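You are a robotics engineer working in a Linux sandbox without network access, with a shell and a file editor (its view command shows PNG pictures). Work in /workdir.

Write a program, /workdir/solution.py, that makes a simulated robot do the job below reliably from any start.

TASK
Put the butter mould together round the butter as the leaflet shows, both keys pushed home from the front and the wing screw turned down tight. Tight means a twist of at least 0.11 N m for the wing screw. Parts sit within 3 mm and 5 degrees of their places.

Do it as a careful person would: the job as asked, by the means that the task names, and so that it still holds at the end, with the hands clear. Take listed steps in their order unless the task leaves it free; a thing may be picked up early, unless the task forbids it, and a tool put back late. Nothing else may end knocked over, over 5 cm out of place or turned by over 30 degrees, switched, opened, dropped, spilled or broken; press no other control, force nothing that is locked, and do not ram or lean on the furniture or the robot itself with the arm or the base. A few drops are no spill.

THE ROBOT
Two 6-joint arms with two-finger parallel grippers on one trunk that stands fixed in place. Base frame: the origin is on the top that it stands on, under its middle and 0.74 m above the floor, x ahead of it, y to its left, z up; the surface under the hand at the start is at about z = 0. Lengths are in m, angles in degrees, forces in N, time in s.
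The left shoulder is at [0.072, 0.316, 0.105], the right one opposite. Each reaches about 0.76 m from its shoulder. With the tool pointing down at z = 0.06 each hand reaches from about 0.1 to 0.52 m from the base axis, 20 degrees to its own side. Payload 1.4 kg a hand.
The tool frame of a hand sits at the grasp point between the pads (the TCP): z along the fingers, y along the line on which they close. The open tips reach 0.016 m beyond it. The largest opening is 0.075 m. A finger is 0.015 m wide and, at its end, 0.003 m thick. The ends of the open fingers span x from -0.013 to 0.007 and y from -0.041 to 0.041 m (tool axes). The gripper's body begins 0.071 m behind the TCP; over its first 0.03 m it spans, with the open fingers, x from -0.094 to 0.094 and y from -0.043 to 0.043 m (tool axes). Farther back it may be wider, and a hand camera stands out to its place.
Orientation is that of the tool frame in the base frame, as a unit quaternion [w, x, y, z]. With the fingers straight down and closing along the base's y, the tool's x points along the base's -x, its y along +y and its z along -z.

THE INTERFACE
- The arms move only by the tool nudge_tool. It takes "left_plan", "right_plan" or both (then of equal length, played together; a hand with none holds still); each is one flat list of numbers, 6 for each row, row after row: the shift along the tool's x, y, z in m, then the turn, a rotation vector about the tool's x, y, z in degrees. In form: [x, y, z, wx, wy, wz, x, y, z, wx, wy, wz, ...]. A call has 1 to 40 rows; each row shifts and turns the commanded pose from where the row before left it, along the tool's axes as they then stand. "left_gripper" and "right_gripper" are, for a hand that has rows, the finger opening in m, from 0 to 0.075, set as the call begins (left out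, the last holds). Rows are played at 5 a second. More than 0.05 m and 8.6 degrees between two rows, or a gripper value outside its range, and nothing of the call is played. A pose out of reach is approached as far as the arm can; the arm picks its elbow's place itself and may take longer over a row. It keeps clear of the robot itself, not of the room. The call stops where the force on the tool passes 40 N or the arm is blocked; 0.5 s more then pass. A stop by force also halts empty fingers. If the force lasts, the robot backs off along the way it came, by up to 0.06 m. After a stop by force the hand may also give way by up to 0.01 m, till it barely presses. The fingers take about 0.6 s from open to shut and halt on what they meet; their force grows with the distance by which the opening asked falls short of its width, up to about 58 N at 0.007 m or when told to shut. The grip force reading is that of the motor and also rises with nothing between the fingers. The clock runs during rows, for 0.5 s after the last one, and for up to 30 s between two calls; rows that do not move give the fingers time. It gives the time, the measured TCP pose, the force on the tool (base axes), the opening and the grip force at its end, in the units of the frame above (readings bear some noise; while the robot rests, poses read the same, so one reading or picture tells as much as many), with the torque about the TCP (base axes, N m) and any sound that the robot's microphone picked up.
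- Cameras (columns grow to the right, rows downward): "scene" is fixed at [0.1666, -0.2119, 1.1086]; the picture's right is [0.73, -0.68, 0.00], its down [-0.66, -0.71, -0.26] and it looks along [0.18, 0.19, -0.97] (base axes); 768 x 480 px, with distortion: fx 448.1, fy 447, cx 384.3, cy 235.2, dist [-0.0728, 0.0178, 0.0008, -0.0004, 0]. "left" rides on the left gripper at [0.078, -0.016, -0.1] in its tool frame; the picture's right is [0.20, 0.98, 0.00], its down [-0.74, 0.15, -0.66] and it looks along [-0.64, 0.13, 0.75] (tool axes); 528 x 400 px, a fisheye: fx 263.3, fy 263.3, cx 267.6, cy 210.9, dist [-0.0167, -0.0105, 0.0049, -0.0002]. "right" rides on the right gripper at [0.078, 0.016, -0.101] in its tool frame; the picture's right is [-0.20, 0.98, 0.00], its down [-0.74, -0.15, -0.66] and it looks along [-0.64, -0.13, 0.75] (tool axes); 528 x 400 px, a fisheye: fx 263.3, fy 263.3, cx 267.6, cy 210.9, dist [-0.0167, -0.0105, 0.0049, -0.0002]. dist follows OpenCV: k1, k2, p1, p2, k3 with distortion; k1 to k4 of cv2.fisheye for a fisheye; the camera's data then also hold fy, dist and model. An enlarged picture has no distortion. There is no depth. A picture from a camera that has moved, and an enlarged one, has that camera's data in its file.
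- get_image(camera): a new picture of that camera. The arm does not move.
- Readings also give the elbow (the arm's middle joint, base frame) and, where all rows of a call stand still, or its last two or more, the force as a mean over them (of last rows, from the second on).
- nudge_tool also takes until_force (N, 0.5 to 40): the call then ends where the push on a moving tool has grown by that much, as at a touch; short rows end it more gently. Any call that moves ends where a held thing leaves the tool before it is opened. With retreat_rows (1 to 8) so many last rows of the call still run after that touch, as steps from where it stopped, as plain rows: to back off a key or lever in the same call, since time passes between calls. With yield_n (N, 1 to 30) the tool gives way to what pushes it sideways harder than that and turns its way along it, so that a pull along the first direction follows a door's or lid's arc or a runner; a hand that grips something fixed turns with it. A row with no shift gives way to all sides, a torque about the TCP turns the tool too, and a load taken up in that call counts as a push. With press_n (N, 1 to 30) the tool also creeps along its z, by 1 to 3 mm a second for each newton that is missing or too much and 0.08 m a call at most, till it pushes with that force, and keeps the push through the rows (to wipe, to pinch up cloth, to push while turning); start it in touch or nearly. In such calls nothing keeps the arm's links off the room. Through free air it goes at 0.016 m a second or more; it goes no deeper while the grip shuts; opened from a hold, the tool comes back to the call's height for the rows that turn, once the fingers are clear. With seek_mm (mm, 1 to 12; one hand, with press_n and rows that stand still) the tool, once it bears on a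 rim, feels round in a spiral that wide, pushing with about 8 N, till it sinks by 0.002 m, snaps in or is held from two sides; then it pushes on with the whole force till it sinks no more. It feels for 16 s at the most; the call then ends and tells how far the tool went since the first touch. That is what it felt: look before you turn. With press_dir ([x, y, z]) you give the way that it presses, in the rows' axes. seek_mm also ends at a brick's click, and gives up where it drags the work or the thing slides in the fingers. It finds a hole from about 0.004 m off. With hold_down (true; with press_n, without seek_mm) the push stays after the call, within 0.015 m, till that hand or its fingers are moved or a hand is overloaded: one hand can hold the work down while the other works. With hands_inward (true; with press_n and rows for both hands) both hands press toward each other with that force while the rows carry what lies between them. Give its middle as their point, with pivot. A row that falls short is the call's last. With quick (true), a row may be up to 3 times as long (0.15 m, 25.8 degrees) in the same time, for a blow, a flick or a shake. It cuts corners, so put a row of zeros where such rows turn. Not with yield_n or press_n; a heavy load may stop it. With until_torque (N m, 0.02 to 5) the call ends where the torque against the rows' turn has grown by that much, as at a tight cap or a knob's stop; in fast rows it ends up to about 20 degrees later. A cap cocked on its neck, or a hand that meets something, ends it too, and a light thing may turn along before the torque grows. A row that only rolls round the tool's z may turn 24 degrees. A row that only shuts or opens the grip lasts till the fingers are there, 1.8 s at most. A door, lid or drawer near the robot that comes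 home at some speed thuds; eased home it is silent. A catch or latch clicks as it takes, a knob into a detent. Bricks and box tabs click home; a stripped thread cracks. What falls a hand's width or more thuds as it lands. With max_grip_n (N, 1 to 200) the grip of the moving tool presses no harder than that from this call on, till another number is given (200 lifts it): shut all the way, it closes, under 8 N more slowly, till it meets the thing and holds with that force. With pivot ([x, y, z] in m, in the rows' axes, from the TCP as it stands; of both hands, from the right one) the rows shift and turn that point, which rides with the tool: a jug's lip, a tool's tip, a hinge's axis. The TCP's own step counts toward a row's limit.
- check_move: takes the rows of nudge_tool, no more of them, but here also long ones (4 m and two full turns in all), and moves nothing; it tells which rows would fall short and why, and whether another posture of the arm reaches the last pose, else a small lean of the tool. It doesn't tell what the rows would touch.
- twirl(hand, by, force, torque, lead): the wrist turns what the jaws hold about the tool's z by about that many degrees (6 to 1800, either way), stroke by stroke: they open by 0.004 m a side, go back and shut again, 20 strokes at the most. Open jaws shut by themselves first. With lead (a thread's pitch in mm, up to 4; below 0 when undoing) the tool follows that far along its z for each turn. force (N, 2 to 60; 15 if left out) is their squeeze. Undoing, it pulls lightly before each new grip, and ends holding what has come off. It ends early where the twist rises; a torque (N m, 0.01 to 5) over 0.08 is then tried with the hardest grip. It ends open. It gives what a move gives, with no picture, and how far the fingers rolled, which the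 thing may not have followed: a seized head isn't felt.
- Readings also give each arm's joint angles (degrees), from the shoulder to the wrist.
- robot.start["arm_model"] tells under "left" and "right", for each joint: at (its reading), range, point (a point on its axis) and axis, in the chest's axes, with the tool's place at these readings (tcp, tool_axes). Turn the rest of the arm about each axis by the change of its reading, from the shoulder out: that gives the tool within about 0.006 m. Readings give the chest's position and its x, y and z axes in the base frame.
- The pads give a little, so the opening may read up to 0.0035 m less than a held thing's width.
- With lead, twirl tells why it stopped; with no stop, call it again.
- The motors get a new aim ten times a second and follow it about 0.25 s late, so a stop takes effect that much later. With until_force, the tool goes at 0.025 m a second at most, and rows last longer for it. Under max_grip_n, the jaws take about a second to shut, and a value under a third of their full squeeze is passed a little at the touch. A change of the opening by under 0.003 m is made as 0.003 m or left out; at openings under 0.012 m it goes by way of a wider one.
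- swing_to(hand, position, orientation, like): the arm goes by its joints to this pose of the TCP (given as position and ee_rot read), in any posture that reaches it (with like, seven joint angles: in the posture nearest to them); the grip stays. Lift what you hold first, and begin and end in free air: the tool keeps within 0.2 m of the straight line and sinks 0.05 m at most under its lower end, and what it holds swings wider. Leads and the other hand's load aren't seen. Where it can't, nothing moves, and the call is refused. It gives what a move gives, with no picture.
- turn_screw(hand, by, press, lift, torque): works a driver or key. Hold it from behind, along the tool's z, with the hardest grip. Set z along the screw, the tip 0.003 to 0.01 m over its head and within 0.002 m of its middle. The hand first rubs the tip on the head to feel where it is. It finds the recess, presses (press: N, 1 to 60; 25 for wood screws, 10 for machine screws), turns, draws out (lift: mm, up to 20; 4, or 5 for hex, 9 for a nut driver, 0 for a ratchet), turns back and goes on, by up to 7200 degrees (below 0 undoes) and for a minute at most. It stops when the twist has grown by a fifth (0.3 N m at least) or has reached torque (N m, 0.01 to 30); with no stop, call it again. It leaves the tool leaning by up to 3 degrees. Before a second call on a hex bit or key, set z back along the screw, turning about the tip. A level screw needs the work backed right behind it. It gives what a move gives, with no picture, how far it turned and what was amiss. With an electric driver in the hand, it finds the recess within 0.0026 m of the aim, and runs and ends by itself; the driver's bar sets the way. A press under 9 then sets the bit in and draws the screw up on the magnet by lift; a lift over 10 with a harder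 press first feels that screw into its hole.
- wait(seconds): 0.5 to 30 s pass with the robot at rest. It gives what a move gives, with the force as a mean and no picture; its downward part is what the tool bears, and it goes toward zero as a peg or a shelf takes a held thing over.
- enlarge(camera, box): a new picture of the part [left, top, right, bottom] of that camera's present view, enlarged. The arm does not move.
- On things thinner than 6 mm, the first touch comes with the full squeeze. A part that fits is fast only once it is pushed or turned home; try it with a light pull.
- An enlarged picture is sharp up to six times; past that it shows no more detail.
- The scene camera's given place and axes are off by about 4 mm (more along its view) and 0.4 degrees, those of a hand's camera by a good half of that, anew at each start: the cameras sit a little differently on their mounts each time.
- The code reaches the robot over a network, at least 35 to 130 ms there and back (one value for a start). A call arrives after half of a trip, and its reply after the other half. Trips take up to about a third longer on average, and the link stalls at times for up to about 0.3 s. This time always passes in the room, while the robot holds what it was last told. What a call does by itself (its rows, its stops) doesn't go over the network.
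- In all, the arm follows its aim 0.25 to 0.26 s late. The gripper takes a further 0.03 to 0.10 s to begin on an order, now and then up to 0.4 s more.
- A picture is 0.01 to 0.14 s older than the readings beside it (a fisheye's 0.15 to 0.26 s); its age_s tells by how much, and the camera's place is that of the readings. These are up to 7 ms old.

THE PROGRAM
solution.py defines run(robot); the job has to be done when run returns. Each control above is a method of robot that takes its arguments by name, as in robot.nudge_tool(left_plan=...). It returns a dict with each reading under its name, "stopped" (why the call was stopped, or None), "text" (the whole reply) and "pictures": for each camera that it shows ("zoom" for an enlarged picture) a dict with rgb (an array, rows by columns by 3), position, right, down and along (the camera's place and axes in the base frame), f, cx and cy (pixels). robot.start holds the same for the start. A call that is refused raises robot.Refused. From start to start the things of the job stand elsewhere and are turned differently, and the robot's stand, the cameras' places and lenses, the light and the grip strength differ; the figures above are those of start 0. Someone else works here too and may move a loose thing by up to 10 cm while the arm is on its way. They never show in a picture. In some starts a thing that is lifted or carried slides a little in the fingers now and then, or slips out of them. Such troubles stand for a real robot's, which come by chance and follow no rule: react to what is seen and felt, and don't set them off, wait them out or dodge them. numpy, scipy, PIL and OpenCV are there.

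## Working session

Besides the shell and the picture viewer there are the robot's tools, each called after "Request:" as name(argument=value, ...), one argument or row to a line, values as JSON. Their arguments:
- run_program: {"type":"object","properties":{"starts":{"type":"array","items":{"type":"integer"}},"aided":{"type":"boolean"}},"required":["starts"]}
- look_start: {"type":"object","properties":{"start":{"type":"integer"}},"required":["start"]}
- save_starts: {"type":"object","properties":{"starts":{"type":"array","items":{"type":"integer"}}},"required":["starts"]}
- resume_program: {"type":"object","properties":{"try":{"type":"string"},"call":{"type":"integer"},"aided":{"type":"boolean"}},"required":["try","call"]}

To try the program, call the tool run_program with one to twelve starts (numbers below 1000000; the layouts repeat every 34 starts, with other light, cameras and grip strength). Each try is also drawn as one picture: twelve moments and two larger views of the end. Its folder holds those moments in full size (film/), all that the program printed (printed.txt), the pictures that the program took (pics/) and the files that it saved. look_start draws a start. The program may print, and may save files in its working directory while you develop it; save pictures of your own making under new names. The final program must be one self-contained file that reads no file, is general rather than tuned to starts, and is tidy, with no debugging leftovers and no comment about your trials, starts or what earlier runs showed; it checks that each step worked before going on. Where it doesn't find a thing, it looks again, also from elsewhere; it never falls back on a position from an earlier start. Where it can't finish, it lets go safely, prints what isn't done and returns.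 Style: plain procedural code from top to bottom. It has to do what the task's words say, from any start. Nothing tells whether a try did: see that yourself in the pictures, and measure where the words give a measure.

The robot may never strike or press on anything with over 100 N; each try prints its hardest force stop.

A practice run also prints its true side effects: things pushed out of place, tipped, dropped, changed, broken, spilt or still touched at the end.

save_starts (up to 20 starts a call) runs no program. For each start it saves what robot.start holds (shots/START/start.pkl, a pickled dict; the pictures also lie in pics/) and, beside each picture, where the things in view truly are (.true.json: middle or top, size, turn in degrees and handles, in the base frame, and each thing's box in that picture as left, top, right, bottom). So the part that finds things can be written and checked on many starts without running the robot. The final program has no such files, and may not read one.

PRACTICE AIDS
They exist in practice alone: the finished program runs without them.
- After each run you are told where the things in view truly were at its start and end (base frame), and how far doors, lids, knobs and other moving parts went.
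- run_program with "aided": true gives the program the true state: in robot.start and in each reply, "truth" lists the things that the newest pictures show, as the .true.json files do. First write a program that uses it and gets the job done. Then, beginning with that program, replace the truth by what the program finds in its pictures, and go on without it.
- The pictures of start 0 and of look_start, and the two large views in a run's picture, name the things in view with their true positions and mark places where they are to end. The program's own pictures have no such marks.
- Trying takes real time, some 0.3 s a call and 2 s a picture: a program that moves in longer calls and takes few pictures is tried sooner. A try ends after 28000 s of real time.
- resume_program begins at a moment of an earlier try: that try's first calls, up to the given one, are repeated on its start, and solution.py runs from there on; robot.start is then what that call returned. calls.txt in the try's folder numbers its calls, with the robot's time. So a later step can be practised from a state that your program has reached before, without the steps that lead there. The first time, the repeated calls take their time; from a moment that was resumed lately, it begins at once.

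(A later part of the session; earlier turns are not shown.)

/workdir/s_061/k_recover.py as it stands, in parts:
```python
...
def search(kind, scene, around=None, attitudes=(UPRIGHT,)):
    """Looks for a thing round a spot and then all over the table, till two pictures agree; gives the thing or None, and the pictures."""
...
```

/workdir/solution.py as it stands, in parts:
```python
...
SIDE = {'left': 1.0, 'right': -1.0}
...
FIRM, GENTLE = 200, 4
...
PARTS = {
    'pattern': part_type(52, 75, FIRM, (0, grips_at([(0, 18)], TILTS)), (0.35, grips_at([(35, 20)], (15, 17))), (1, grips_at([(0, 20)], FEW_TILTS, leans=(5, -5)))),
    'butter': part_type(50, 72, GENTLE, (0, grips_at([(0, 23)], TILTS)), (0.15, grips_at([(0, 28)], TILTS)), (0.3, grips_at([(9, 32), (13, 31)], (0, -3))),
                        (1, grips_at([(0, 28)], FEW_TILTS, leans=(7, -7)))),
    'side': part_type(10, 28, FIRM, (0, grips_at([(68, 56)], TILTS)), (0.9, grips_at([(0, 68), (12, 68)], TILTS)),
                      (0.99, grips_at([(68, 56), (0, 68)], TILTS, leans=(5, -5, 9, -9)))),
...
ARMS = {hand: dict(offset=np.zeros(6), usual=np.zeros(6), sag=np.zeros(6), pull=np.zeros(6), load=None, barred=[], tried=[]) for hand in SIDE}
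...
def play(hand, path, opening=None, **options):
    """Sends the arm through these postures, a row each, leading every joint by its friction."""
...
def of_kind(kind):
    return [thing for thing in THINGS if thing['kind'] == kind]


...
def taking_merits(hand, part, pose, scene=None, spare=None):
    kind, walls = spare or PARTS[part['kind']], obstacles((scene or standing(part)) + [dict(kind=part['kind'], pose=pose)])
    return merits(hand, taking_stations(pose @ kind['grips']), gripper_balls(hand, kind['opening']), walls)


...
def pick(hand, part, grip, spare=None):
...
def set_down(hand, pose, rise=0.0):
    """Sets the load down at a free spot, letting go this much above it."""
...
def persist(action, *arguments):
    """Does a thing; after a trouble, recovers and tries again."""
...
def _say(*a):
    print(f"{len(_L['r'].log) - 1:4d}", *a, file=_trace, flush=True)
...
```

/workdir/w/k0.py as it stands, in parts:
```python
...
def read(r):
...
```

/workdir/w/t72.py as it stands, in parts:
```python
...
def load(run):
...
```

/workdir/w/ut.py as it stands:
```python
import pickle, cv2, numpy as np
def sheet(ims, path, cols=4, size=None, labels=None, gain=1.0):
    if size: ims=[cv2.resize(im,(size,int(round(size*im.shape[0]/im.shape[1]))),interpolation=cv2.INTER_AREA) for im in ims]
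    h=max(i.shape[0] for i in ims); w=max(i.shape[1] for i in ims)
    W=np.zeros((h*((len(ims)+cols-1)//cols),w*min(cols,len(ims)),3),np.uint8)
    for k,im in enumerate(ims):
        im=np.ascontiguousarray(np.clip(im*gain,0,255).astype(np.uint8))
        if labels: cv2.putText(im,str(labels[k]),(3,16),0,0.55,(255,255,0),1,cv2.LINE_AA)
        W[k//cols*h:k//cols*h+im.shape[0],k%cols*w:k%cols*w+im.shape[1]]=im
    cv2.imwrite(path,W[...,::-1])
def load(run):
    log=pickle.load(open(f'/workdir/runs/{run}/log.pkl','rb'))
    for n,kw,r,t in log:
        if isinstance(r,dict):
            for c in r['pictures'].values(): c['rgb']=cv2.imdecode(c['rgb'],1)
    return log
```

```bash
cd /workdir; cat > w/t91.py <<'E'
exec(open('/workdir/w/env.py').read())
import glob
for d in sorted(glob.glob('/workdir/runs/'+sys.argv[1]+'_start*')):
    run=d.split('/')[-1]
    log=load(run)
    for k,e in enumerate(log):
        n,kw,r=e[:3]
        if n!='nudge_tool' or isinstance(r,str): continue
        for h in ('left','right'):
            g=kw.get(h+'_gripper')
            if g is not None and 0.038<g<0.0495:
                out=[]
                for j in range(k,min(k+40,len(log))):
                    n2,kw2,r2=log[j][:3]
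                    if n2!='nudge_tool' or isinstance(r2,str) or h+'_plan' not in kw2: continue
                    if j>k and kw2.get(h+'_gripper'): break
                    out.append(f"{r2[h+'_finger_gap']*1000:.1f}/{r2[h+'_gripper_force']}"+('!' if r2['stopped'] else ''))
                print(run,k,h[0],round(g*1000,1),kw.get('max_grip_n'),'dt',round(r['t']-log[k-1][2]['t'],1),' '.join(out[:6]),'...',out[-1])
E
python3 w/t91.py 062; grep -v "look" runs/062_start85/trace.txt | cut -c1-150
```

```text
062_start27 51 r 47.0 None dt 0.9 47.8/4.4 47.8/5.0 47.8/5.0 47.8/4.9 47.8/4.3 47.8/4.2 ... 47.8/4.2
062_start27 78 r 47.0 None dt 0.8 47.6/4.7 47.6/4.8 47.6/4.6 47.6/5.2 47.6/4.9 47.6/4.8 ... 47.8/5.4
062_start27 105 r 47.0 None dt 0.9 47.6/4.6 47.6/4.9 47.6/4.8 47.6/5.2 47.6/5.2 47.6/4.9 ... 47.6/5.5
062_start27 132 r 47.0 None dt 1.0 47.6/5.4 47.6/5.1 47.6/4.5 47.6/5.6 47.6/4.8 47.6/5.1 ... 47.6/5.2
062_start27 159 r 47.0 None dt 1.0 47.6/5.4 47.6/4.4 47.6/4.6 47.6/4.9 47.6/5.0 47.6/4.8 ... 47.6/4.8
062_start27 186 r 47.0 None dt 1.0 47.6/5.5 47.6/4.8 47.6/4.8 47.6/4.9 47.6/5.3 47.6/5.5 ... 47.6/5.5
062_start27 213 r 47.0 None dt 0.8 47.6/5.5 47.6/5.5 47.6/5.6 47.6/5.1 47.6/5.5 47.6/5.4 ... 47.6/5.2
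062_start27 237 r 47.0 None dt 0.9 47.6/5.2 47.6/4.8 47.6/5.1 47.6/5.1 47.6/4.9 47.6/5.8 ... 47.6/5.1
062_start35 48 r 47.0 None dt 1.6 47.3/8.0! ... 47.3/8.0!
062_start35 67 r 47.0 None dt 1.5 47.3/8.4! ... 47.3/8.4!
062_start35 89 r 47.0 None dt 1.2 47.9/4.6 47.9/4.6 47.9/4.7 47.9/4.5 47.9/5.1 47.9/4.4 ... 47.9/4.7
062_start35 116 r 47.0 None dt 1.0 47.9/5.2 47.9/5.2 47.9/4.7 47.9/5.3 47.9/5.1 47.9/5.4 ... 47.6/5.3
062_start35 146 r 47.0 None dt 1.0 47.6/5.5 47.6/5.3 47.6/5.7 47.6/5.2 47.6/4.7 47.6/4.5 ... 47.6/4.6
062_start35 179 r 47.0 None dt 0.8 47.6/5.1 47.6/5.1 47.6/5.2 47.6/4.7 47.6/5.0 47.6/4.7 ... 47.6/5.3
062_start35 209 r 47.0 None dt 1.0 47.6/5.1 47.6/5.5 47.6/4.7 47.6/5.2 47.6/5.1 47.6/5.0 ... 47.6/4.6
062_start35 236 r 47.0 None dt 1.0 47.6/5.6 47.6/5.4 47.6/5.7 47.6/4.8 47.6/5.0 47.6/5.2 ... 47.6/4.8
062_start48 54 r 47.0 None dt 1.2 47.2/8.1! ... 47.2/8.1!
062_start48 76 r 47.0 None dt 1.0 47.0/8.6! ... 47.0/8.6!
062_start48 98 r 47.0 None dt 1.0 47.7/5.2 47.7/4.6 47.7/5.0 47.7/4.5 47.7/4.5 47.7/4.8 ... 47.7/4.7
062_start48 127 l 47.0 None dt 1.5 47.0/8.4! ... 47.0/8.4!
062_start48 148 r 47.0 None dt 0.8 47.9/5.9 47.7/5.4 47.7/5.5 47.7/5.3 47.7/5.3 47.7/5.1 ... 47.7/5.6
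062_start48 172 r 47.0 None dt 0.9 47.5/6.0 47.5/5.5 47.5/5.9 47.5/5.2 47.5/5.3 47.5/5.0 ... 47.5/5.2
062_start48 205 r 47.0 None dt 0.9 47.7/5.7 47.5/5.6 47.5/5.8 47.5/5.2 47.5/5.8 47.5/5.1 ... 47.5/5.4
062_start48 235 r 47.0 None dt 1.0 47.5/5.7 47.5/5.4 47.5/5.8 47.5/5.7 47.5/6.1 47.5/5.7 ... 47.5/5.7
062_start53 57 r 47.0 None dt 1.0 48.0/5.2 47.7/4.5 47.7/4.8 47.7/5.0 47.7/5.3 47.7/5.3 ... 47.7/4.9
062_start53 81 r 47.0 None dt 0.9 47.7/5.0 47.7/4.8 47.7/5.1 47.7/5.2 47.7/4.8 47.7/5.2 ... 47.7/4.5
062_start53 107 r 47.0 None dt 0.9 47.7/5.2 47.7/5.2 47.7/5.1 47.7/5.0 47.7/5.0 47.7/4.7 ... 47.7/5.3
062_start53 135 r 47.0 None dt 1.0 47.4/5.5 47.4/5.3 47.4/5.1 47.4/4.9 47.4/5.4 47.4/5.0 ... 47.4/5.4
062_start53 166 r 47.0 None dt 0.8 47.4/5.7 47.4/5.6 47.4/5.7 47.4/5.7 47.4/5.4 47.4/6.0 ... 47.4/6.1
062_start53 193 r 47.0 None dt 0.9 47.4/5.5 47.4/6.1 47.4/5.9 47.4/6.2 47.4/5.6 47.4/5.8 ... 47.4/5.8
062_start53 220 r 47.0 None dt 1.5 47.1/8.2! ... 47.1/8.2!
062_start53 236 r 47.0 None dt 1.0 47.7/4.4 47.7/5.4 47.7/4.7 47.7/5.0 47.7/5.2 47.7/5.0 ... 47.7/4.9
062_start59 51 r 47.0 None dt 1.0 47.9/4.4 47.7/4.5 47.7/5.2 47.7/4.5 47.7/4.3 47.7/4.6 ... 47.7/5.0
062_start59 85 l 47.0 None dt 1.0 47.7/4.6 47.7/4.1 47.7/4.6 47.7/4.8 47.7/4.4 47.7/4.5 ... 47.7/4.8
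062_start59 114 r 47.0 None dt 1.0 47.7/5.2 47.7/4.9 47.7/5.0 47.7/4.6 47.7/5.0 47.7/4.4 ... 47.7/5.5
062_start59 143 l 47.0 None dt 0.8 47.7/5.1 47.7/4.9 47.7/4.5 47.7/4.7 47.7/4.3 47.7/4.9 ... 47.7/5.3
062_start59 167 l 47.0 None dt 1.0 47.6/5.7 47.6/5.5 47.6/5.8 47.6/5.4 47.6/4.7 47.6/5.3 ... 47.6/5.2
062_start59 196 r 47.0 None dt 1.1 47.6/5.2 47.6/5.1 47.6/5.4 47.6/5.4 47.6/4.9 47.6/5.7 ... 47.6/4.8
062_start59 229 l 47.0 None dt 1.0 47.6/5.1 47.6/4.8 47.6/5.1 47.6/5.5 47.6/5.3 47.6/4.8 ... 47.6/4.8
062_start59 256 l 47.0 None dt 1.0 47.6/5.5 47.6/5.0 47.6/5.0 47.6/5.6 47.6/5.6 47.6/5.5 ... 47.6/5.6
062_start85 59 l 47.0 None dt 1.0 47.9/4.4 47.9/4.9 47.9/4.5 47.9/4.4 47.9/4.4 47.9/4.8 ... 47.9/4.9
062_start85 92 l 47.0 None dt 0.8 47.7/4.9 47.7/5.0 47.7/5.5 47.7/4.8 47.7/4.8 47.7/5.2 ... 47.7/4.6
062_start85 122 l 47.0 None dt 0.9 47.5/5.3 47.5/5.4 47.5/5.2 47.5/5.5 47.5/5.4 47.5/5.3 ... 47.5/4.9
062_start85 155 l 47.0 None dt 1.0 47.5/5.8 47.5/5.5 47.5/5.6 47.5/5.6 47.5/5.0 47.5/5.5 ... 47.5/5.5
062_start85 188 l 47.0 None dt 0.8 47.5/5.7 47.5/5.7 47.5/6.2 47.5/5.3 47.5/5.1 47.5/5.4 ... 47.5/5.7
062_start85 221 l 47.0 None dt 1.5 47.5/0.1! ... 47.5/0.1!
062_start85 245 l 47.0 None dt 1.0 46.6/0.0 46.6/0.1 46.6/0.2 46.6/0.1 46.6/0.1 46.6/0.1 ... 46.6/0.2
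062_start85 285 r 47.0 None dt 0.8 47.4/1.7 47.1/0.0 47.1/0.0 47.1/0.0 47.1/0.1 47.1/0.1 ... 47.3/0.0
   7 mount [-0.46  2.55  4.76 -0.14 -0.11 -0.07]
  12 mount [-3.21  1.05  0.75 -0.03 -0.12  0.14]
  38 lettering 0.196
  38 survey leaflet(650.0,15.0,0.0,-95.0)0.00 base(377.4,195.7,0.0,87.8)0.84 rack(347.2,481.6,0.0,-83.9)0.82 bar(153.9,246.2,0.0,-87.1)0.91 butter(387
  38 pick left butter (387.6,-39.9,5.0,-135.1) grip [ 0.  0. 28.] tilt 8 lean 0  up [0. 0. 1.]
  59   soft 0.047 0.0479 4.4
  64 set_down (387.6,-39.9,5.0,-135.1)
  73   opened 72
  73 pick left butter (387.4,-40.2,5.0,-135.6) grip [ 0.  0. 23.] tilt 0 lean 0  up [0. 0. 1.]
  92   soft 0.047 0.0477 4.9
  97 set_down (387.4,-40.2,5.0,-135.6)
 106   opened 72
 106 pick left butter (387.5,-39.3,5.0,-135.5) grip [ 0.  0. 23.] tilt -8 lean 0  up [0. 0. 1.]
 122   soft 0.047 0.0475 5.3
 127 set_down (387.5,-39.3,5.0,-135.5)
 136   opened 72
 136 pick left butter (387.1,-39.9,5.0,-135.3) grip [ 0.  0. 23.] tilt -8 lean 0  up [0. 0. 1.]
 155   soft 0.047 0.0475 5.8
 160 set_down (387.1,-39.9,5.0,-135.3)
 169   opened 72
 169 pick left butter (387.7,-41.2,5.0,-135.2) grip [ 0.  0. 23.] tilt 0 lean 0  up [0. 0. 1.]
 188   soft 0.047 0.0475 5.7
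 193 set_down (387.7,-41.2,5.0,-135.2)
 202   opened 72
 202 pick left butter (383.8,-37.6,5.0,-135.5) grip [ 0.  0. 23.] tilt 0 lean 0  up [0. 0. 1.]
 221 STOPPED stopped in row 1 (left hand): the held thing left the tool; the commanded pose is now the measured one
 222 TROUBLE play the left arm stopped: stopped in row 1 (left hand): the held thing left the tool; the commanded pose is now the measured one
 222 STEP recover
 224 pick left butter (381.8,-35.2,5.0,-136.1) grip [ 0.  0. 23.] tilt 16 lean 0  up [0. 0. 1.]
 245   soft 0.047 0.0466 0.0
 250 TROUBLE pick the butter is not in the fingers as it was taken
 250 STEP recover+
 252 set_down (364.5,-58.4,5.0,-120.7) 0
 261   opened 72
 261 pick right butter (360.3,-56.0,5.0,-120.9) grip [ 0.  0. 23.] tilt -8 lean 0  up [0. 0. 1.]
 285   soft 0.047 0.0474 1.7
 290 TROUBLE pick the butter is not in the fingers as it was taken
 290 STEP recover++
 292 set_down (360.8,-26.0,5.0,119.1) 0
 305   opened 72
 305 STEP recover+++
```

```bash
cd /workdir; cat > w/t92.py <<'E'
exec(open('/workdir/w/env.py').read())
import glob,re
rows=[]
for pre in sys.argv[1:]:
  for d in sorted(glob.glob('/workdir/runs/'+pre+'_start*')):
    run=d.split('/')[-1]
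    try: log=load(run)
    except Exception: continue
    picks=[(int(l.split()[0]),l) for l in open(d+'/trace.txt') if ' pick ' in l and 'butter' in l]
    for k0,l in picks:
        h=l.split()[2]
        for k in range(k0+1,min(k0+45,len(log))):
            n,kw,r=log[k][:3]
            if n=='nudge_tool' and not isinstance(r,str) and kw.get(h+'_gripper',1)<0.0495:
                out=[]
                for j in range(k,min(k+40,len(log))):
                    n2,kw2,r2=log[j][:3]
                    if n2!='nudge_tool' or isinstance(r2,str) or h+'_plan' not in kw2: continue
                    if j>k and kw2.get(h+'_gripper',0)>0.05: break
                    out.append((r2[h+'_finger_gap']*1000,r2[h+'_gripper_force']))
                o=np.array(out); prev=log[k-1][2]
                dF=np.array(r[h+'_wrist_force'])-np.array(prev[h+'_wrist_force'])
                dp=(np.array(r[h+'_position'])-np.array(prev[h+'_position']))*1000
                m=re.search(r'\((.*?)\) grip \[(.*?)\] tilt (\S+) lean (\S+)',l)
                held=o[o[:,1]>1]
                rows.append((held[:,1].max() if len(held) else 0,f"{run[:3]}_{run[9:]:>3} {h[0]} z{m[1].split(',')[2]:>5} g{m[2]:>15} t{m[3]:>4} l{m[4]:>3} dt {r['t']-prev['t']:.1f} first {o[0,0]:.1f}/{o[0,1]:.1f} min {held[:,0].min() if len(held) else 0:.1f} maxF {o[:,1].max():.1f} dp {np.round(dp,0)}"))
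                break
for _,s in sorted(rows)[::-1]: print(s)
E
python3 w/t92.py 053 056 060 061 | cut -c1-120; echo; python3 w/t92.py 062 | head -12
```

```text
061_ 35 l z 43.9 g    13.  0. 31. t  -3 l  0 dt 2.4 first 47.9/2.7 min 45.6 maxF 17.5 dp [-0.  0. -1.]
061_ 59 l z  5.0 g -13.   0.  31. t  -3 l  0 dt 3.3 first 45.4/14.0 min 42.8 maxF 14.0 dp [-1. -1. -3.]
056_ 82 r z  5.0 g     0.  0. 23. t  -8 l  0 dt 2.3 first 48.6/2.9 min 45.6 maxF 13.6 dp [-0. -0. -2.]
053_ 57 r z  5.0 g    13.  0. 31. t  -3 l  0 dt 2.2 first 46.7/10.9 min 46.4 maxF 10.9 dp [ 0.  1. -1.]
053_ 78 r z  5.0 g    13.  0. 31. t  -3 l  0 dt 2.2 first 47.5/8.8 min 46.2 maxF 8.8 dp [-1. -1. -3.]
056_ 85 l z  5.0 g -13.   0.  31. t  -3 l  0 dt 2.4 first 47.5/0.4 min 44.5 maxF 8.6 dp [-1.  0. -2.]
060_ 27 r z  5.0 g     0.  0. 23. t   8 l  0 dt 2.2 first 48.7/2.1 min 45.5 maxF 8.3 dp [-1. -2. -3.]
053_ 55 l z  5.0 g    13.  0. 31. t  -3 l  0 dt 2.3 first 48.0/4.0 min 44.1 maxF 8.0 dp [-0.  0. -1.]
061_ 35 l z  5.0 g     0.  0. 28. t -35 l  7 dt 2.2 first 50.7/3.3 min 46.2 maxF 7.5 dp [-0. -0. -1.]
053_ 81 r z  5.0 g     0.  0. 23. t   0 l  0 dt 2.3 first 48.8/2.8 min 46.4 maxF 7.5 dp [-1. -1. -4.]
061_ 37 l z  5.0 g    13.  0. 31. t  -3 l  0 dt 2.4 first 47.8/4.6 min 47.8 maxF 5.4 dp [-2.  1. -5.]
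061_ 58 r z  5.0 g     0.  0. 23. t   0 l  0 dt 2.4 first 47.9/4.5 min 47.9 maxF 5.1 dp [ 0. -0. -1.]
056_ 82 l z  5.0 g -13.   0.  31. t  -3 l  0 dt 2.3 first 46.2/4.8 min 46.2 maxF 5.1 dp [-1.  0. -2.]
053_ 79 l z  5.0 g    13.  0. 31. t  -3 l  0 dt 2.3 first 48.0/4.7 min 47.8 maxF 5.1 dp [-1. -0. -2.]
061_ 97 l z  5.0 g -13.   0.  31. t  -3 l  0 dt 2.4 first 47.9/4.8 min 47.9 maxF 5.0 dp [0. 0. 0.]
061_ 63 l z  5.0 g -13.   0.  31. t  -3 l  0 dt 2.4 first 47.9/5.0 min 47.9 maxF 5.0 dp [ 0.  1. -1.]
060_ 25 l z  5.0 g -13.   0.  31. t  -3 l  0 dt 2.4 first 47.9/4.5 min 47.9 maxF 5.0 dp [-1.  0. -1.]
061_101 l z  5.0 g -13.   0.  31. t  -3 l  0 dt 2.5 first 47.7/4.9 min 47.7 maxF 4.9 dp [ 0. -0. -4.]
061_ 67 l z  5.0 g -13.   0.  31. t  -3 l  0 dt 2.4 first 47.9/4.0 min 47.9 maxF 4.9 dp [-1.  0. -1.]
061_ 66 r z  5.0 g -13.   0.  31. t  -3 l  0 dt 2.3 first 47.8/4.9 min 47.8 maxF 4.9 dp [-1. -1. -1.]
060_ 32 r z  5.0 g -13.   0.  31. t  -3 l  0 dt 2.4 first 48.0/4.2 min 47.8 maxF 4.9 dp [-1. -1. -3.]
060_ 29 l z  5.0 g    13.  0. 31. t  -3 l  0 dt 2.4 first 47.9/4.3 min 47.9 maxF 4.9 dp [-2. -0. -4.]
056_ 87 l z 43.9 g    13.  0. 31. t  -3 l  0 dt 2.4 first 48.0/4.6 min 48.0 maxF 4.9 dp [ 0.  0. -2.]
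053_ 80 r z  5.0 g     0.  0. 23. t  16 l  0 dt 2.4 first 47.8/4.3 min 47.8 maxF 4.9 dp [-1. -1. -3.]
061_ 37 r z  5.0 g     0.  0. 23. t   0 l  0 dt 2.4 first 48.1/4.6 min 48.1 maxF 4.8 dp [-1. -1. -2.]
060_ 31 r z  5.0 g     0.  0. 23. t -35 l  0 dt 2.4 first 47.9/4.8 min 47.9 maxF 4.8 dp [-1. -2. -4.]
060_ 31 l z 43.9 g -13.   0.  31. t  -3 l  0 dt 2.4 first 47.9/4.4 min 47.9 maxF 4.8 dp [-0. -0. -3.]
060_ 26 l z  5.0 g    13.  0. 31. t  -3 l  0 dt 2.4 first 47.8/4.3 min 47.8 maxF 4.8 dp [-1.  0. -4.]
060_ 28 l z  5.0 g    13.  0. 31. t  -3 l  0 dt 2.4 first 48.0/4.7 min 47.8 maxF 4.7 dp [-1. -0. -3.]
053_ 80 l z 43.9 g    13.  0. 31. t  -3 l  0 dt 2.4 first 47.8/4.1 min 47.8 maxF 4.7 dp [-0.  1. -3.]
053_ 52 l z  5.0 g -13.   0.  31. t  -3 l  0 dt 2.3 first 47.9/4.1 min 47.9 maxF 4.7 dp [-1.  0. -4.]
056_ 88 l z  5.0 g -13.   0.  31. t  -3 l  0 dt 2.5 first 48.1/4.1 min 48.1 maxF 4.6 dp [-1.  1. -2.]
056_ 87 l z  5.0 g     0.  0. 23. t -35 l  0 dt 2.5 first 48.0/4.0 min 48.0 maxF 4.6 dp [ 1. -0.  0.]
056_ 86 l z  5.0 g -13.   0.  31. t  -3 l  0 dt 2.4 first 48.0/4.0 min 48.0 maxF 4.6 dp [-1. -0. -2.]
056_ 83 l z 43.9 g    13.  0. 31. t  -3 l  0 dt 2.4 first 47.9/4.1 min 47.9 maxF 4.6 dp [-0. -1. -2.]
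053_ 79 l z  5.0 g     0.  0. 23. t -16 l  0 dt 2.4 first 48.0/4.1 min 48.0 maxF 4.6 dp [-1. -1. -1.]
053_ 74 l z  5.0 g    13.  0. 31. t  -3 l  0 dt 2.4 first 48.0/4.3 min 48.0 maxF 4.6 dp [-0.  0. -4.]
060_ 28 r z  5.0 g     0.  0. 23. t -16 l  0 dt 2.4 first 47.8/4.1 min 47.8 maxF 4.5 dp [ 1. -0. -3.]
053_ 80 r z  8.1 g     0.  0. 23. t  16 l  0 dt 2.4 first 48.0/4.1 min 48.0 maxF 4.5 dp [-1. -0. -3.]
060_ 29 l z  5.0 g -13.   0.  31. t  -3 l  0 dt 2.4 first 47.9/4.0 min 47.9 maxF 4.4 dp [0. 1. 0.]
056_ 84 l z  5.0 g -13.   0.  31. t  -3 l  0 dt 2.4 first 47.9/3.5 min 47.9 maxF 4.4 dp [-1. -1.  3.]
056_ 83 l z  5.0 g     0.  0. 23. t -25 l  0 dt 2.3 first 48.1/4.4 min 47.9 maxF 4.4 dp [-0.  1. -1.]
053_ 73 r z  5.0 g    13.  0. 31. t  -3 l  0 dt 2.4 first 48.2/4.3 min 48.0 maxF 4.4 dp [-1.  0. -3.]
056_ 91 r z  5.0 g    13.  0. 31. t  -3 l  0 dt 2.3 first 47.9/4.2 min 47.9 maxF 4.3 dp [-0.  0. -2.]
053_ 76 l z  5.0 g -13.   0.  31. t  -3 l  0 dt 2.4 first 48.0/4.0 min 48.0 maxF 4.3 dp [ 1.  0. -0.]
056_ 90 r z  5.0 g    13.  0. 31. t  -3 l  0 dt 2.5 first 48.4/4.0 min 48.2 maxF 4.0 dp [-0. -1. -1.]
060_ 27 l z 43.9 g -13.   0.  31. t  -3 l  0 dt 2.6 first 47.6/3.3 min 47.6 maxF 3.6 dp [-1. -1. -2.]
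053_ 81 l z  5.0 g -13.   0.  31. t  -3 l  0 dt 2.4 first 47.6/3.6 min 47.6 maxF 3.6 dp [-1.  0. -3.]
061_ 58 l z  5.0 g    13.  0. 31. t   0 l  0 dt 2.5 first 48.6/2.7 min 48.6 maxF 3.5 dp [-1. -1. -1.]
061_ 34 l z 43.9 g    13.  0. 31. t  -3 l  0 dt 2.3 first 48.4/3.2 min 48.4 maxF 3.4 dp [-1. -1. -2.]
060_ 30 l z  5.0 g -13.   0.  31. t  -3 l  0 dt 2.2 first 48.6/2.9 min 48.6 maxF 3.2 dp [-0. -0. -0.]
061_ 34 l z  5.0 g     0.  0. 23. t -25 l  0 dt 2.2 first 48.5/3.1 min 48.5 maxF 3.1 dp [-1. -0. -0.]
056_ 89 l z  5.0 g    13.  0. 31. t  -3 l  0 dt 2.2 first 48.6/2.3 min 48.6 maxF 2.6 dp [-0.  0. -0.]

062_ 48 r z  5.0 g     0.  0. 23. t -16 l  0 dt 1.0 first 47.0/8.6 min 47.0 maxF 8.6 dp [0. 0. 0.]
062_ 48 l z  5.0 g     0.  0. 28. t -16 l  0 dt 1.5 first 47.0/8.4 min 47.0 maxF 8.4 dp [ 0.  0. -1.]
062_ 35 r z  5.0 g     0.  0. 23. t  25 l  0 dt 1.5 first 47.3/8.4 min 47.3 maxF 8.4 dp [ 0. -1.  1.]
062_ 53 r z  5.0 g     0.  0. 28. t  16 l  0 dt 1.5 first 47.1/8.2 min 47.1 maxF 8.2 dp [ 0. -0.  0.]
062_ 48 r z  5.0 g    -9.  0. 32. t  -3 l  0 dt 1.2 first 47.2/8.1 min 47.2 maxF 8.1 dp [ 0.  0. -0.]
062_ 35 r z  5.0 g     0.  0. 23. t   8 l  0 dt 1.6 first 47.3/8.0 min 47.3 maxF 8.0 dp [0. 0. 0.]
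062_ 85 l z  5.0 g     0.  0. 23. t   0 l  0 dt 0.8 first 47.5/5.7 min 47.5 maxF 6.2 dp [ 0. -0.  0.]
062_ 53 r z  5.0 g     0.  0. 23. t   0 l  0 dt 0.9 first 47.4/5.5 min 47.4 maxF 6.2 dp [ 0.  0. -0.]
062_ 53 r z  5.0 g     0.  0. 23. t   0 l  0 dt 0.8 first 47.4/5.7 min 47.4 maxF 6.1 dp [ 0.  0. -0.]
062_ 48 r z  5.0 g     0.  0. 23. t   0 l  0 dt 1.0 first 47.5/5.7 min 47.5 maxF 6.1 dp [0. 0. 0.]
062_ 48 r z  5.0 g     0.  0. 23. t -16 l  0 dt 0.9 first 47.5/6.0 min 47.5 maxF 6.0 dp [ 1.  0. -0.]
062_ 48 r z  5.0 g     0.  0. 23. t   0 l  0 dt 0.8 first 47.9/5.9 min 47.7 maxF 5.9 dp [0. 0. 0.]
```

```bash
cd /workdir; cat > w/x_butter.py <<'E'

_shut = shut
def shut(hand, width, force=FIRM):
    if force == FIRM: return _shut(hand, width, force)
    out = []
    for opening in (0.051, 0.056, 0):
        r = play(hand, [ARMS[hand]['aim']], opening, max_grip_n=force)
        out += [r[hand + '_finger_gap'], r[hand + '_gripper_force']]
    _say('  soft', *out)
def finish():
    rng = np.random.default_rng(int(abs(ARMS['left']['q'][0]) * 1e4))
    part, kind = of_kind('butter')[0], PARTS['butter']
    for n in range(5):
        try:
            take = np.array([taking_merits(hand, part, part['pose']) for hand in SIDE])
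            worth = np.where((take > 0) & kind['direct'], rng.uniform(size=take.shape) - 0.5 * kind['awkward'] + (n % 2 == 0) * (kind['grips'][:, 2, 3] > 0.03), -9)
            h, g = np.unravel_index(worth.argmax(), worth.shape); hand = list(SIDE)[h]
            pose = part['pose'].copy()
            pick(hand, part, kind['grips'][g])
            set_down(hand, pose)
        except Trouble as e:
            print('trouble', str(e)[:80])
            persist(recover); persist(empty_hands)
E
./mk; cat w/x_butter.py >> solution.py; python3 -m py_compile solution.py
```

```text
(no output)
```

Request:
run_program(
  starts=[59,35,27,53,48,85,82,57],
)

```text
start 59: the program ran to its end; ended at 239 s after 191 calls; force stops 0; side effects: none; picture: runs/063_start59/film.png
truly, at the start (base frame, m): mould base middle [0.429, 0.193, 0.078], turned -5.0 degrees; pattern block middle [0.251, -0.082, 0.006], turned 179.0 degrees; block of butter middle [0.397, -0.017, 0.021], turned -91.0 degrees; pressing block middle [0.476, -0.181, 0.017], turned 97.0 degrees; long side middle [0.324, 0.455, 0.037], turned -58.0 degrees; end board middle [0.256, 0.412, 0.033], turned -58.0 degrees; wooden key middle [0.279, -0.154, 0.009], turned -86.0 degrees; long side middle [0.358, 0.477, 0.037], turned -58.0 degrees; end board middle [0.29, 0.434, 0.033], turned -58.0 degrees; wooden key middle [0.398, -0.121, 0.009], turned -48.0 degrees; bridge bar middle [0.173, 0.122, 0.008], turned -92.0 degrees; wing screw middle [0.393, 0.499, 0.032], turned -58.0 degrees; drying block middle [0.325, 0.456, 0.01], turned -58.0 degrees; butter slab middle [0.412, 0.023, 0.003], turned -94.0 degrees; leaflet middle [0.703, -0.013, 0.133], turned -86.0 degrees
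truly, at the end (base frame, m): mould base middle [0.429, 0.193, 0.078], turned -5.0 degrees; pattern block middle [0.251, -0.082, 0.006], turned 179.0 degrees; block of butter middle [0.398, -0.018, 0.021], turned -91.0 degrees; pressing block middle [0.476, -0.181, 0.017], turned 97.0 degrees; long side middle [0.324, 0.455, 0.037], turned -58.0 degrees; end board middle [0.256, 0.412, 0.033], turned -58.0 degrees; wooden key middle [0.279, -0.154, 0.009], turned -86.0 degrees; long side middle [0.358, 0.477, 0.037], turned -58.0 degrees; end board middle [0.29, 0.434, 0.033], turned -58.0 degrees; wooden key middle [0.398, -0.121, 0.009], turned -48.0 degrees; bridge bar middle [0.173, 0.122, 0.008], turned -92.0 degrees; wing screw middle [0.393, 0.499, 0.032], turned -58.0 degrees; drying block middle [0.325, 0.456, 0.01], turned -58.0 degrees
calls 192 real s 306 cpu 26 rss 425

start 35: the program ran to its end; ended at 229 s after 197 calls; force stops 0; side effects: none; picture: runs/063_start35/film.png
truly, at the start (base frame, m): mould base middle [0.418, 0.166, 0.078], turned -81.0 degrees; pattern block middle [0.217, -0.008, 0.006], turned 123.0 degrees; block of butter middle [0.484, -0.076, 0.021], turned -95.0 degrees; pressing block middle [0.401, -0.253, 0.017], turned 21.0 degrees; long side middle [0.395, 0.463, 0.037], turned -93.0 degrees; end board middle [0.316, 0.467, 0.033], turned -93.0 degrees; wooden key middle [0.275, -0.137, 0.009], turned -126.0 degrees; long side middle [0.435, 0.46, 0.037], turned -93.0 degrees; end board middle [0.355, 0.465, 0.033], turned -93.0 degrees; wooden key middle [0.276, -0.322, 0.009], turned 69.0 degrees; bridge bar middle [0.578, 0.242, 0.008], turned 77.0 degrees; wing screw middle [0.477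, 0.458, 0.032], turned -93.0 degrees; drying block middle [0.397, 0.463, 0.01], turned -93.0 degrees; butter slab middle [0.484, -0.076, 0.003], turned -95.0 degrees; leaflet middle [0.67, -0.143, 0.133], turned -90.0 degrees
truly, at the end (base frame, m): mould base middle [0.418, 0.166, 0.078], turned -81.0 degrees; pattern block middle [0.217, -0.008, 0.006], turned 123.0 degrees; block of butter middle [0.483, -0.08, 0.021], turned -96.0 degrees; pressing block middle [0.401, -0.253, 0.017], turned 21.0 degrees; long side middle [0.395, 0.463, 0.037], turned -93.0 degrees; end board middle [0.316, 0.467, 0.033], turned -93.0 degrees; wooden key middle [0.275, -0.137, 0.009], turned -126.0 degrees; long side middle [0.435, 0.46, 0.037], turned -93.0 degrees; end board middle [0.355, 0.465, 0.033], turned -93.0 degrees; wooden key middle [0.276, -0.322, 0.009], turned 69.0 degrees; bridge bar middle [0.578, 0.242, 0.008], turned 77.0 degrees; wing screw middle [0.477, 0.458, 0.032], turned -93.0 degrees; drying block middle [0.397, 0.463, 0.01], turned -93.0 degrees
calls 198 real s 292 cpu 20 rss 417

start 27: the program ran to its end; ended at 212 s after 176 calls; force stops 0; side effects: none; picture: runs/063_start27/film.png
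truly, at the start (base frame, m): mould base middle [0.44, 0.121, 0.078], turned -91.0 degrees; pattern block middle [0.166, -0.081, 0.006], turned -30.0 degrees; block of butter middle [0.365, -0.172, 0.021], turned -29.0 degrees; pressing block middle [0.532, -0.07, 0.017], turned -162.0 degrees; long side middle [0.43, 0.418, 0.037], turned -115.0 degrees; end board middle [0.357, 0.452, 0.033], turned -115.0 degrees; wooden key middle [0.163, -0.205, 0.009], turned 5.0 degrees; long side middle [0.466, 0.401, 0.037], turned -115.0 degrees; end board middle [0.394, 0.435, 0.033], turned -115.0 degrees; wooden key middle [0.389, -0.286, 0.009], turned 164.0 degrees; bridge bar middle [0.199, 0.135, 0.008], turned 167.0 degrees; wing screw middle [0.504, 0.383, 0.032], turned -115.0 degrees; drying block middle [0.431, 0.417, 0.01], turned -115.0 degrees; butter slab middle [0.38, -0.126, 0.003], turned -124.0 degrees; leaflet middle [0.712, -0.189, 0.133], turned -89.0 degrees
truly, at the end (base frame, m): mould base middle [0.44, 0.121, 0.078], turned -91.0 degrees; block of butter middle [0.363, -0.174, 0.021], turned -29.0 degrees; pressing block middle [0.532, -0.07, 0.017], turned -162.0 degrees; long side middle [0.43, 0.418, 0.037], turned -115.0 degrees; end board middle [0.357, 0.452, 0.033], turned -115.0 degrees; wooden key middle [0.163, -0.205, 0.009], turned 5.0 degrees; long side middle [0.466, 0.401, 0.037], turned -115.0 degrees; end board middle [0.394, 0.435, 0.033], turned -115.0 degrees; wooden key middle [0.389, -0.286, 0.009], turned 164.0 degrees; bridge bar middle [0.199, 0.135, 0.008], turned 167.0 degrees; wing screw middle [0.504, 0.383, 0.032], turned -115.0 degrees; drying block middle [0.431, 0.417, 0.01], turned -115.0 degrees; butter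 slab middle [0.381, -0.126, 0.003], turned -124.0 degrees
calls 177 real s 268 cpu 22 rss 434

start 53: the program ran to its end; ended at 228 s after 192 calls; force stops 0; side effects: mould butter broken; picture: runs/063_start53/film.png
truly, at the start (base frame, m): mould base middle [0.461, 0.206, 0.078], turned 5.0 degrees; pattern block middle [0.495, -0.071, 0.006], turned -85.0 degrees; block of butter middle [0.415, -0.13, 0.021], turned 90.0 degrees; pressing block middle [0.479, -0.233, 0.017], turned 171.0 degrees; long side middle [0.4, 0.443, 0.037], turned -115.0 degrees; end board middle [0.328, 0.477, 0.033], turned -115.0 degrees; wooden key middle [0.369, -0.219, 0.009], turned 121.0 degrees; long side middle [0.436, 0.426, 0.037], turned -115.0 degrees; end board middle [0.364, 0.46, 0.033], turned -115.0 degrees; wooden key middle [0.25, -0.235, 0.009], turned -178.0 degrees; bridge bar middle [0.177, 0.006, 0.008], turned 53.0 degrees; wing screw middle [0.474, 0.409, 0.032], turned -115.0 degrees; drying block middle [0.401, 0.443, 0.01], turned -115.0 degrees; butter slab middle [0.406, -0.081, 0.003], turned -93.0 degrees; leaflet middle [0.709, -0.11, 0.133], turned -85.0 degrees
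truly, at the end (base frame, m): mould base middle [0.461, 0.206, 0.078], turned 5.0 degrees; pattern block middle [0.495, -0.071, 0.006], turned -85.0 degrees; block of butter middle [0.407, -0.134, 0.021], turned 88.0 degrees; pressing block middle [0.479, -0.233, 0.017], turned 171.0 degrees; long side middle [0.4, 0.443, 0.037], turned -115.0 degrees; end board middle [0.328, 0.477, 0.033], turned -115.0 degrees; wooden key middle [0.369, -0.219, 0.009], turned 121.0 degrees; long side middle [0.436, 0.426, 0.037], turned -115.0 degrees; end board middle [0.364, 0.46, 0.033], turned -115.0 degrees; wooden key middle [0.25, -0.235, 0.009], turned -178.0 degrees; bridge bar middle [0.177, 0.006, 0.008], turned 53.0 degrees; wing screw middle [0.474, 0.409, 0.032], turned -115.0 degrees; drying block middle [0.401, 0.443, 0.01], turned -115.0 degrees; butter slab middle [0.4, -0.082, 0.003], turned -94.0 degrees
calls 193 real s 301 cpu 26 rss 426

start 48: the program ran to its end; ended at 255 s after 199 calls; force stops 0; side effects: none; picture: runs/063_start48/film.png
truly, at the start (base frame, m): mould base middle [0.464, 0.195, 0.078], turned 20.0 degrees; pattern block middle [0.274, -0.072, 0.006], turned -87.0 degrees; block of butter middle [0.408, -0.049, 0.021], turned -100.0 degrees; pressing block middle [0.414, -0.252, 0.017], turned -153.0 degrees; long side middle [0.343, 0.457, 0.037], turned -99.0 degrees; end board middle [0.264, 0.469, 0.033], turned -99.0 degrees; wooden key middle [0.276, -0.199, 0.009], turned 161.0 degrees; long side middle [0.383, 0.451, 0.037], turned -99.0 degrees; end board middle [0.304, 0.463, 0.033], turned -99.0 degrees; wooden key middle [0.342, -0.335, 0.009], turned 63.0 degrees; bridge bar middle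 [0.19, 0.1, 0.008], turned 43.0 degrees; wing screw middle [0.424, 0.445, 0.032], turned -99.0 degrees; drying block middle [0.345, 0.457, 0.01], turned -99.0 degrees; leaflet middle [0.625, -0.229, 0.133], turned -99.0 degrees; butter slab middle [0.408, -0.049, 0.003], turned -100.0 degrees
truly, at the end (base frame, m): mould base middle [0.464, 0.195, 0.078], turned 20.0 degrees; pattern block middle [0.274, -0.072, 0.006], turned -87.0 degrees; block of butter middle [0.413, -0.051, 0.021], turned -107.0 degrees; pressing block middle [0.414, -0.252, 0.017], turned -153.0 degrees; long side middle [0.343, 0.457, 0.037], turned -99.0 degrees; end board middle [0.264, 0.469, 0.033], turned -99.0 degrees; wooden key middle [0.276, -0.199, 0.009], turned 161.0 degrees; long side middle [0.383, 0.451, 0.037], turned -99.0 degrees; end board middle [0.304, 0.463, 0.033], turned -99.0 degrees; wooden key middle [0.342, -0.335, 0.009], turned 63.0 degrees; bridge bar middle [0.19, 0.1, 0.008], turned 43.0 degrees; wing screw middle [0.424, 0.445, 0.032], turned -99.0 degrees; drying block middle [0.345, 0.457, 0.01], turned -99.0 degrees; butter slab middle [0.408, -0.049, 0.003], turned -100.0 degrees
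calls 200 real s 315 cpu 24 rss 425

start 85: the program ran to its end; ended at 257 s after 214 calls; force stops 0; side effects: none; picture: runs/063_start85/film.png
truly, at the start (base frame, m): mould base middle [0.393, 0.189, 0.078], turned 87.0 degrees; pattern block middle [0.194, 0.049, 0.006], turned -66.0 degrees; block of butter middle [0.397, -0.047, 0.021], turned 44.0 degrees; pressing block middle [0.495, -0.008, 0.017], turned 84.0 degrees; long side middle [0.368, 0.475, 0.037], turned -85.0 degrees; end board middle [0.288, 0.468, 0.033], turned -85.0 degrees; wooden key middle [0.222, -0.07, 0.009], turned -63.0 degrees; long side middle [0.407, 0.478, 0.037], turned -85.0 degrees; end board middle [0.328, 0.471, 0.033], turned -85.0 degrees; wooden key middle [0.286, -0.232, 0.009], turned -121.0 degrees; bridge bar middle [0.171, 0.244, 0.008], turned 92.0 degrees; wing screw middle [0.476, 0.551, 0.027], turned 175.0 degrees; drying block middle [0.369, 0.475, 0.01], turned -85.0 degrees; butter slab middle [0.38, -0.037, 0.003], turned -91.0 degrees; leaflet middle [0.656, -0.001, 0.133], turned -95.0 degrees
truly, at the end (base frame, m): mould base middle [0.393, 0.189, 0.078], turned 87.0 degrees; pattern block middle [0.194, 0.049, 0.006], turned -66.0 degrees; block of butter middle [0.398, -0.048, 0.021], turned 43.0 degrees; pressing block middle [0.495, -0.008, 0.017], turned 84.0 degrees; long side middle [0.368, 0.475, 0.037], turned -85.0 degrees; end board middle [0.288, 0.468, 0.033], turned -85.0 degrees; wooden key middle [0.222, -0.07, 0.009], turned -63.0 degrees; long side middle [0.407, 0.478, 0.037], turned -85.0 degrees; end board middle [0.328, 0.471, 0.033], turned -85.0 degrees; wooden key middle [0.286,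 -0.232, 0.009], turned -121.0 degrees; bridge bar middle [0.171, 0.244, 0.008], turned 92.0 degrees; wing screw middle [0.476, 0.551, 0.027], turned 175.0 degrees; drying block middle [0.369, 0.475, 0.01], turned -85.0 degrees; butter slab middle [0.38, -0.037, 0.003], turned -91.0 degrees
calls 215 real s 325 cpu 29 rss 426

start 82: the program ran to its end; ended at 289 s after 212 calls; force stops 0; side effects: none; picture: runs/063_start82/film.png
truly, at the start (base frame, m): mould base middle [0.464, 0.195, 0.078], turned 20.0 degrees; pattern block middle [0.274, -0.072, 0.006], turned -87.0 degrees; block of butter middle [0.408, -0.049, 0.021], turned -100.0 degrees; pressing block middle [0.414, -0.252, 0.017], turned -153.0 degrees; long side middle [0.343, 0.457, 0.037], turned -99.0 degrees; end board middle [0.264, 0.469, 0.033], turned -99.0 degrees; wooden key middle [0.276, -0.199, 0.009], turned 161.0 degrees; long side middle [0.383, 0.451, 0.037], turned -99.0 degrees; end board middle [0.304, 0.463, 0.033], turned -99.0 degrees; wooden key middle [0.342, -0.335, 0.009], turned 63.0 degrees; bridge bar middle [0.19, 0.1, 0.008], turned 43.0 degrees; wing screw middle [0.424, 0.445, 0.032], turned -99.0 degrees; drying block middle [0.345, 0.457, 0.01], turned -99.0 degrees; leaflet middle [0.625, -0.229, 0.133], turned -99.0 degrees; butter slab middle [0.408, -0.049, 0.003], turned -100.0 degrees
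truly, at the end (base frame, m): mould base middle [0.464, 0.195, 0.078], turned 20.0 degrees; pattern block middle [0.274, -0.072, 0.006], turned -87.0 degrees; block of butter middle [0.4, -0.083, 0.021], turned -105.0 degrees; pressing block middle [0.414, -0.252, 0.017], turned -153.0 degrees; long side middle [0.343, 0.457, 0.037], turned -99.0 degrees; end board middle [0.264, 0.469, 0.033], turned -99.0 degrees; wooden key middle [0.276, -0.199, 0.009], turned 161.0 degrees; long side middle [0.383, 0.451, 0.037], turned -99.0 degrees; end board middle [0.304, 0.463, 0.033], turned -99.0 degrees; wooden key middle [0.342, -0.335, 0.009], turned 63.0 degrees; bridge bar middle [0.19, 0.1, 0.008], turned 43.0 degrees; wing screw middle [0.424, 0.445, 0.032], turned -99.0 degrees; drying block middle [0.345, 0.457, 0.01], turned -99.0 degrees; butter slab middle [0.408, -0.05, 0.003], turned -100.0 degrees
trouble the right arm stopped: stopped in row 3 (right hand): the held thing left the to
calls 213 real s 364 cpu 59 rss 421

start 57: the program ran to its end; ended at 219 s after 184 calls; force stops 0; side effects: none; picture: runs/063_start57/film.png
truly, at the start (base frame, m): mould base middle [0.426, -0.151, 0.078], turned 89.0 degrees; pattern block middle [0.099, -0.449, 0.006], turned -149.0 degrees; block of butter middle [0.333, -0.378, 0.021], turned -88.0 degrees; pressing block middle [0.458, -0.493, 0.017], turned -5.0 degrees; long side middle [0.362, 0.12, 0.037], turned -83.0 degrees; end board middle [0.282, 0.11, 0.033], turned -83.0 degrees; wooden key middle [0.231, -0.484, 0.009], turned -64.0 degrees; long side middle [0.401, 0.125, 0.037], turned -83.0 degrees; end board middle [0.322, 0.115, 0.033], turned -83.0 degrees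; wooden key middle [0.29, -0.561, 0.009], turned -64.0 degrees; bridge bar middle [0.218, -0.133, 0.008], turned -136.0 degrees; wing screw middle [0.443, 0.13, 0.032], turned -83.0 degrees; butter slab middle [0.333, -0.378, 0.003], turned -88.0 degrees; drying block middle [0.363, 0.12, 0.01], turned -83.0 degrees; leaflet middle [0.658, -0.345, 0.133], turned -81.0 degrees
truly, at the end (base frame, m): mould base middle [0.426, -0.151, 0.078], turned 89.0 degrees; pattern block middle [0.099, -0.449, 0.006], turned -149.0 degrees; block of butter middle [0.329, -0.377, 0.021], turned -88.0 degrees; pressing block middle [0.458, -0.493, 0.017], turned -5.0 degrees; long side middle [0.362, 0.12, 0.037], turned -83.0 degrees; end board middle [0.282, 0.11, 0.033], turned -83.0 degrees; wooden key middle [0.231, -0.484, 0.009], turned -64.0 degrees; long side middle [0.401, 0.125, 0.037], turned -83.0 degrees; end board middle [0.322, 0.115, 0.033], turned -83.0 degrees; wooden key middle [0.29, -0.561, 0.009], turned -64.0 degrees; bridge bar middle [0.218, -0.133, 0.008], turned -136.0 degrees; wing screw middle [0.443, 0.13, 0.032], turned -83.0 degrees; butter slab middle [0.331, -0.378, 0.003], turned -88.0 degrees; drying block middle [0.363, 0.12, 0.01], turned -83.0 degrees
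calls 185 real s 282 cpu 23 rss 417
```

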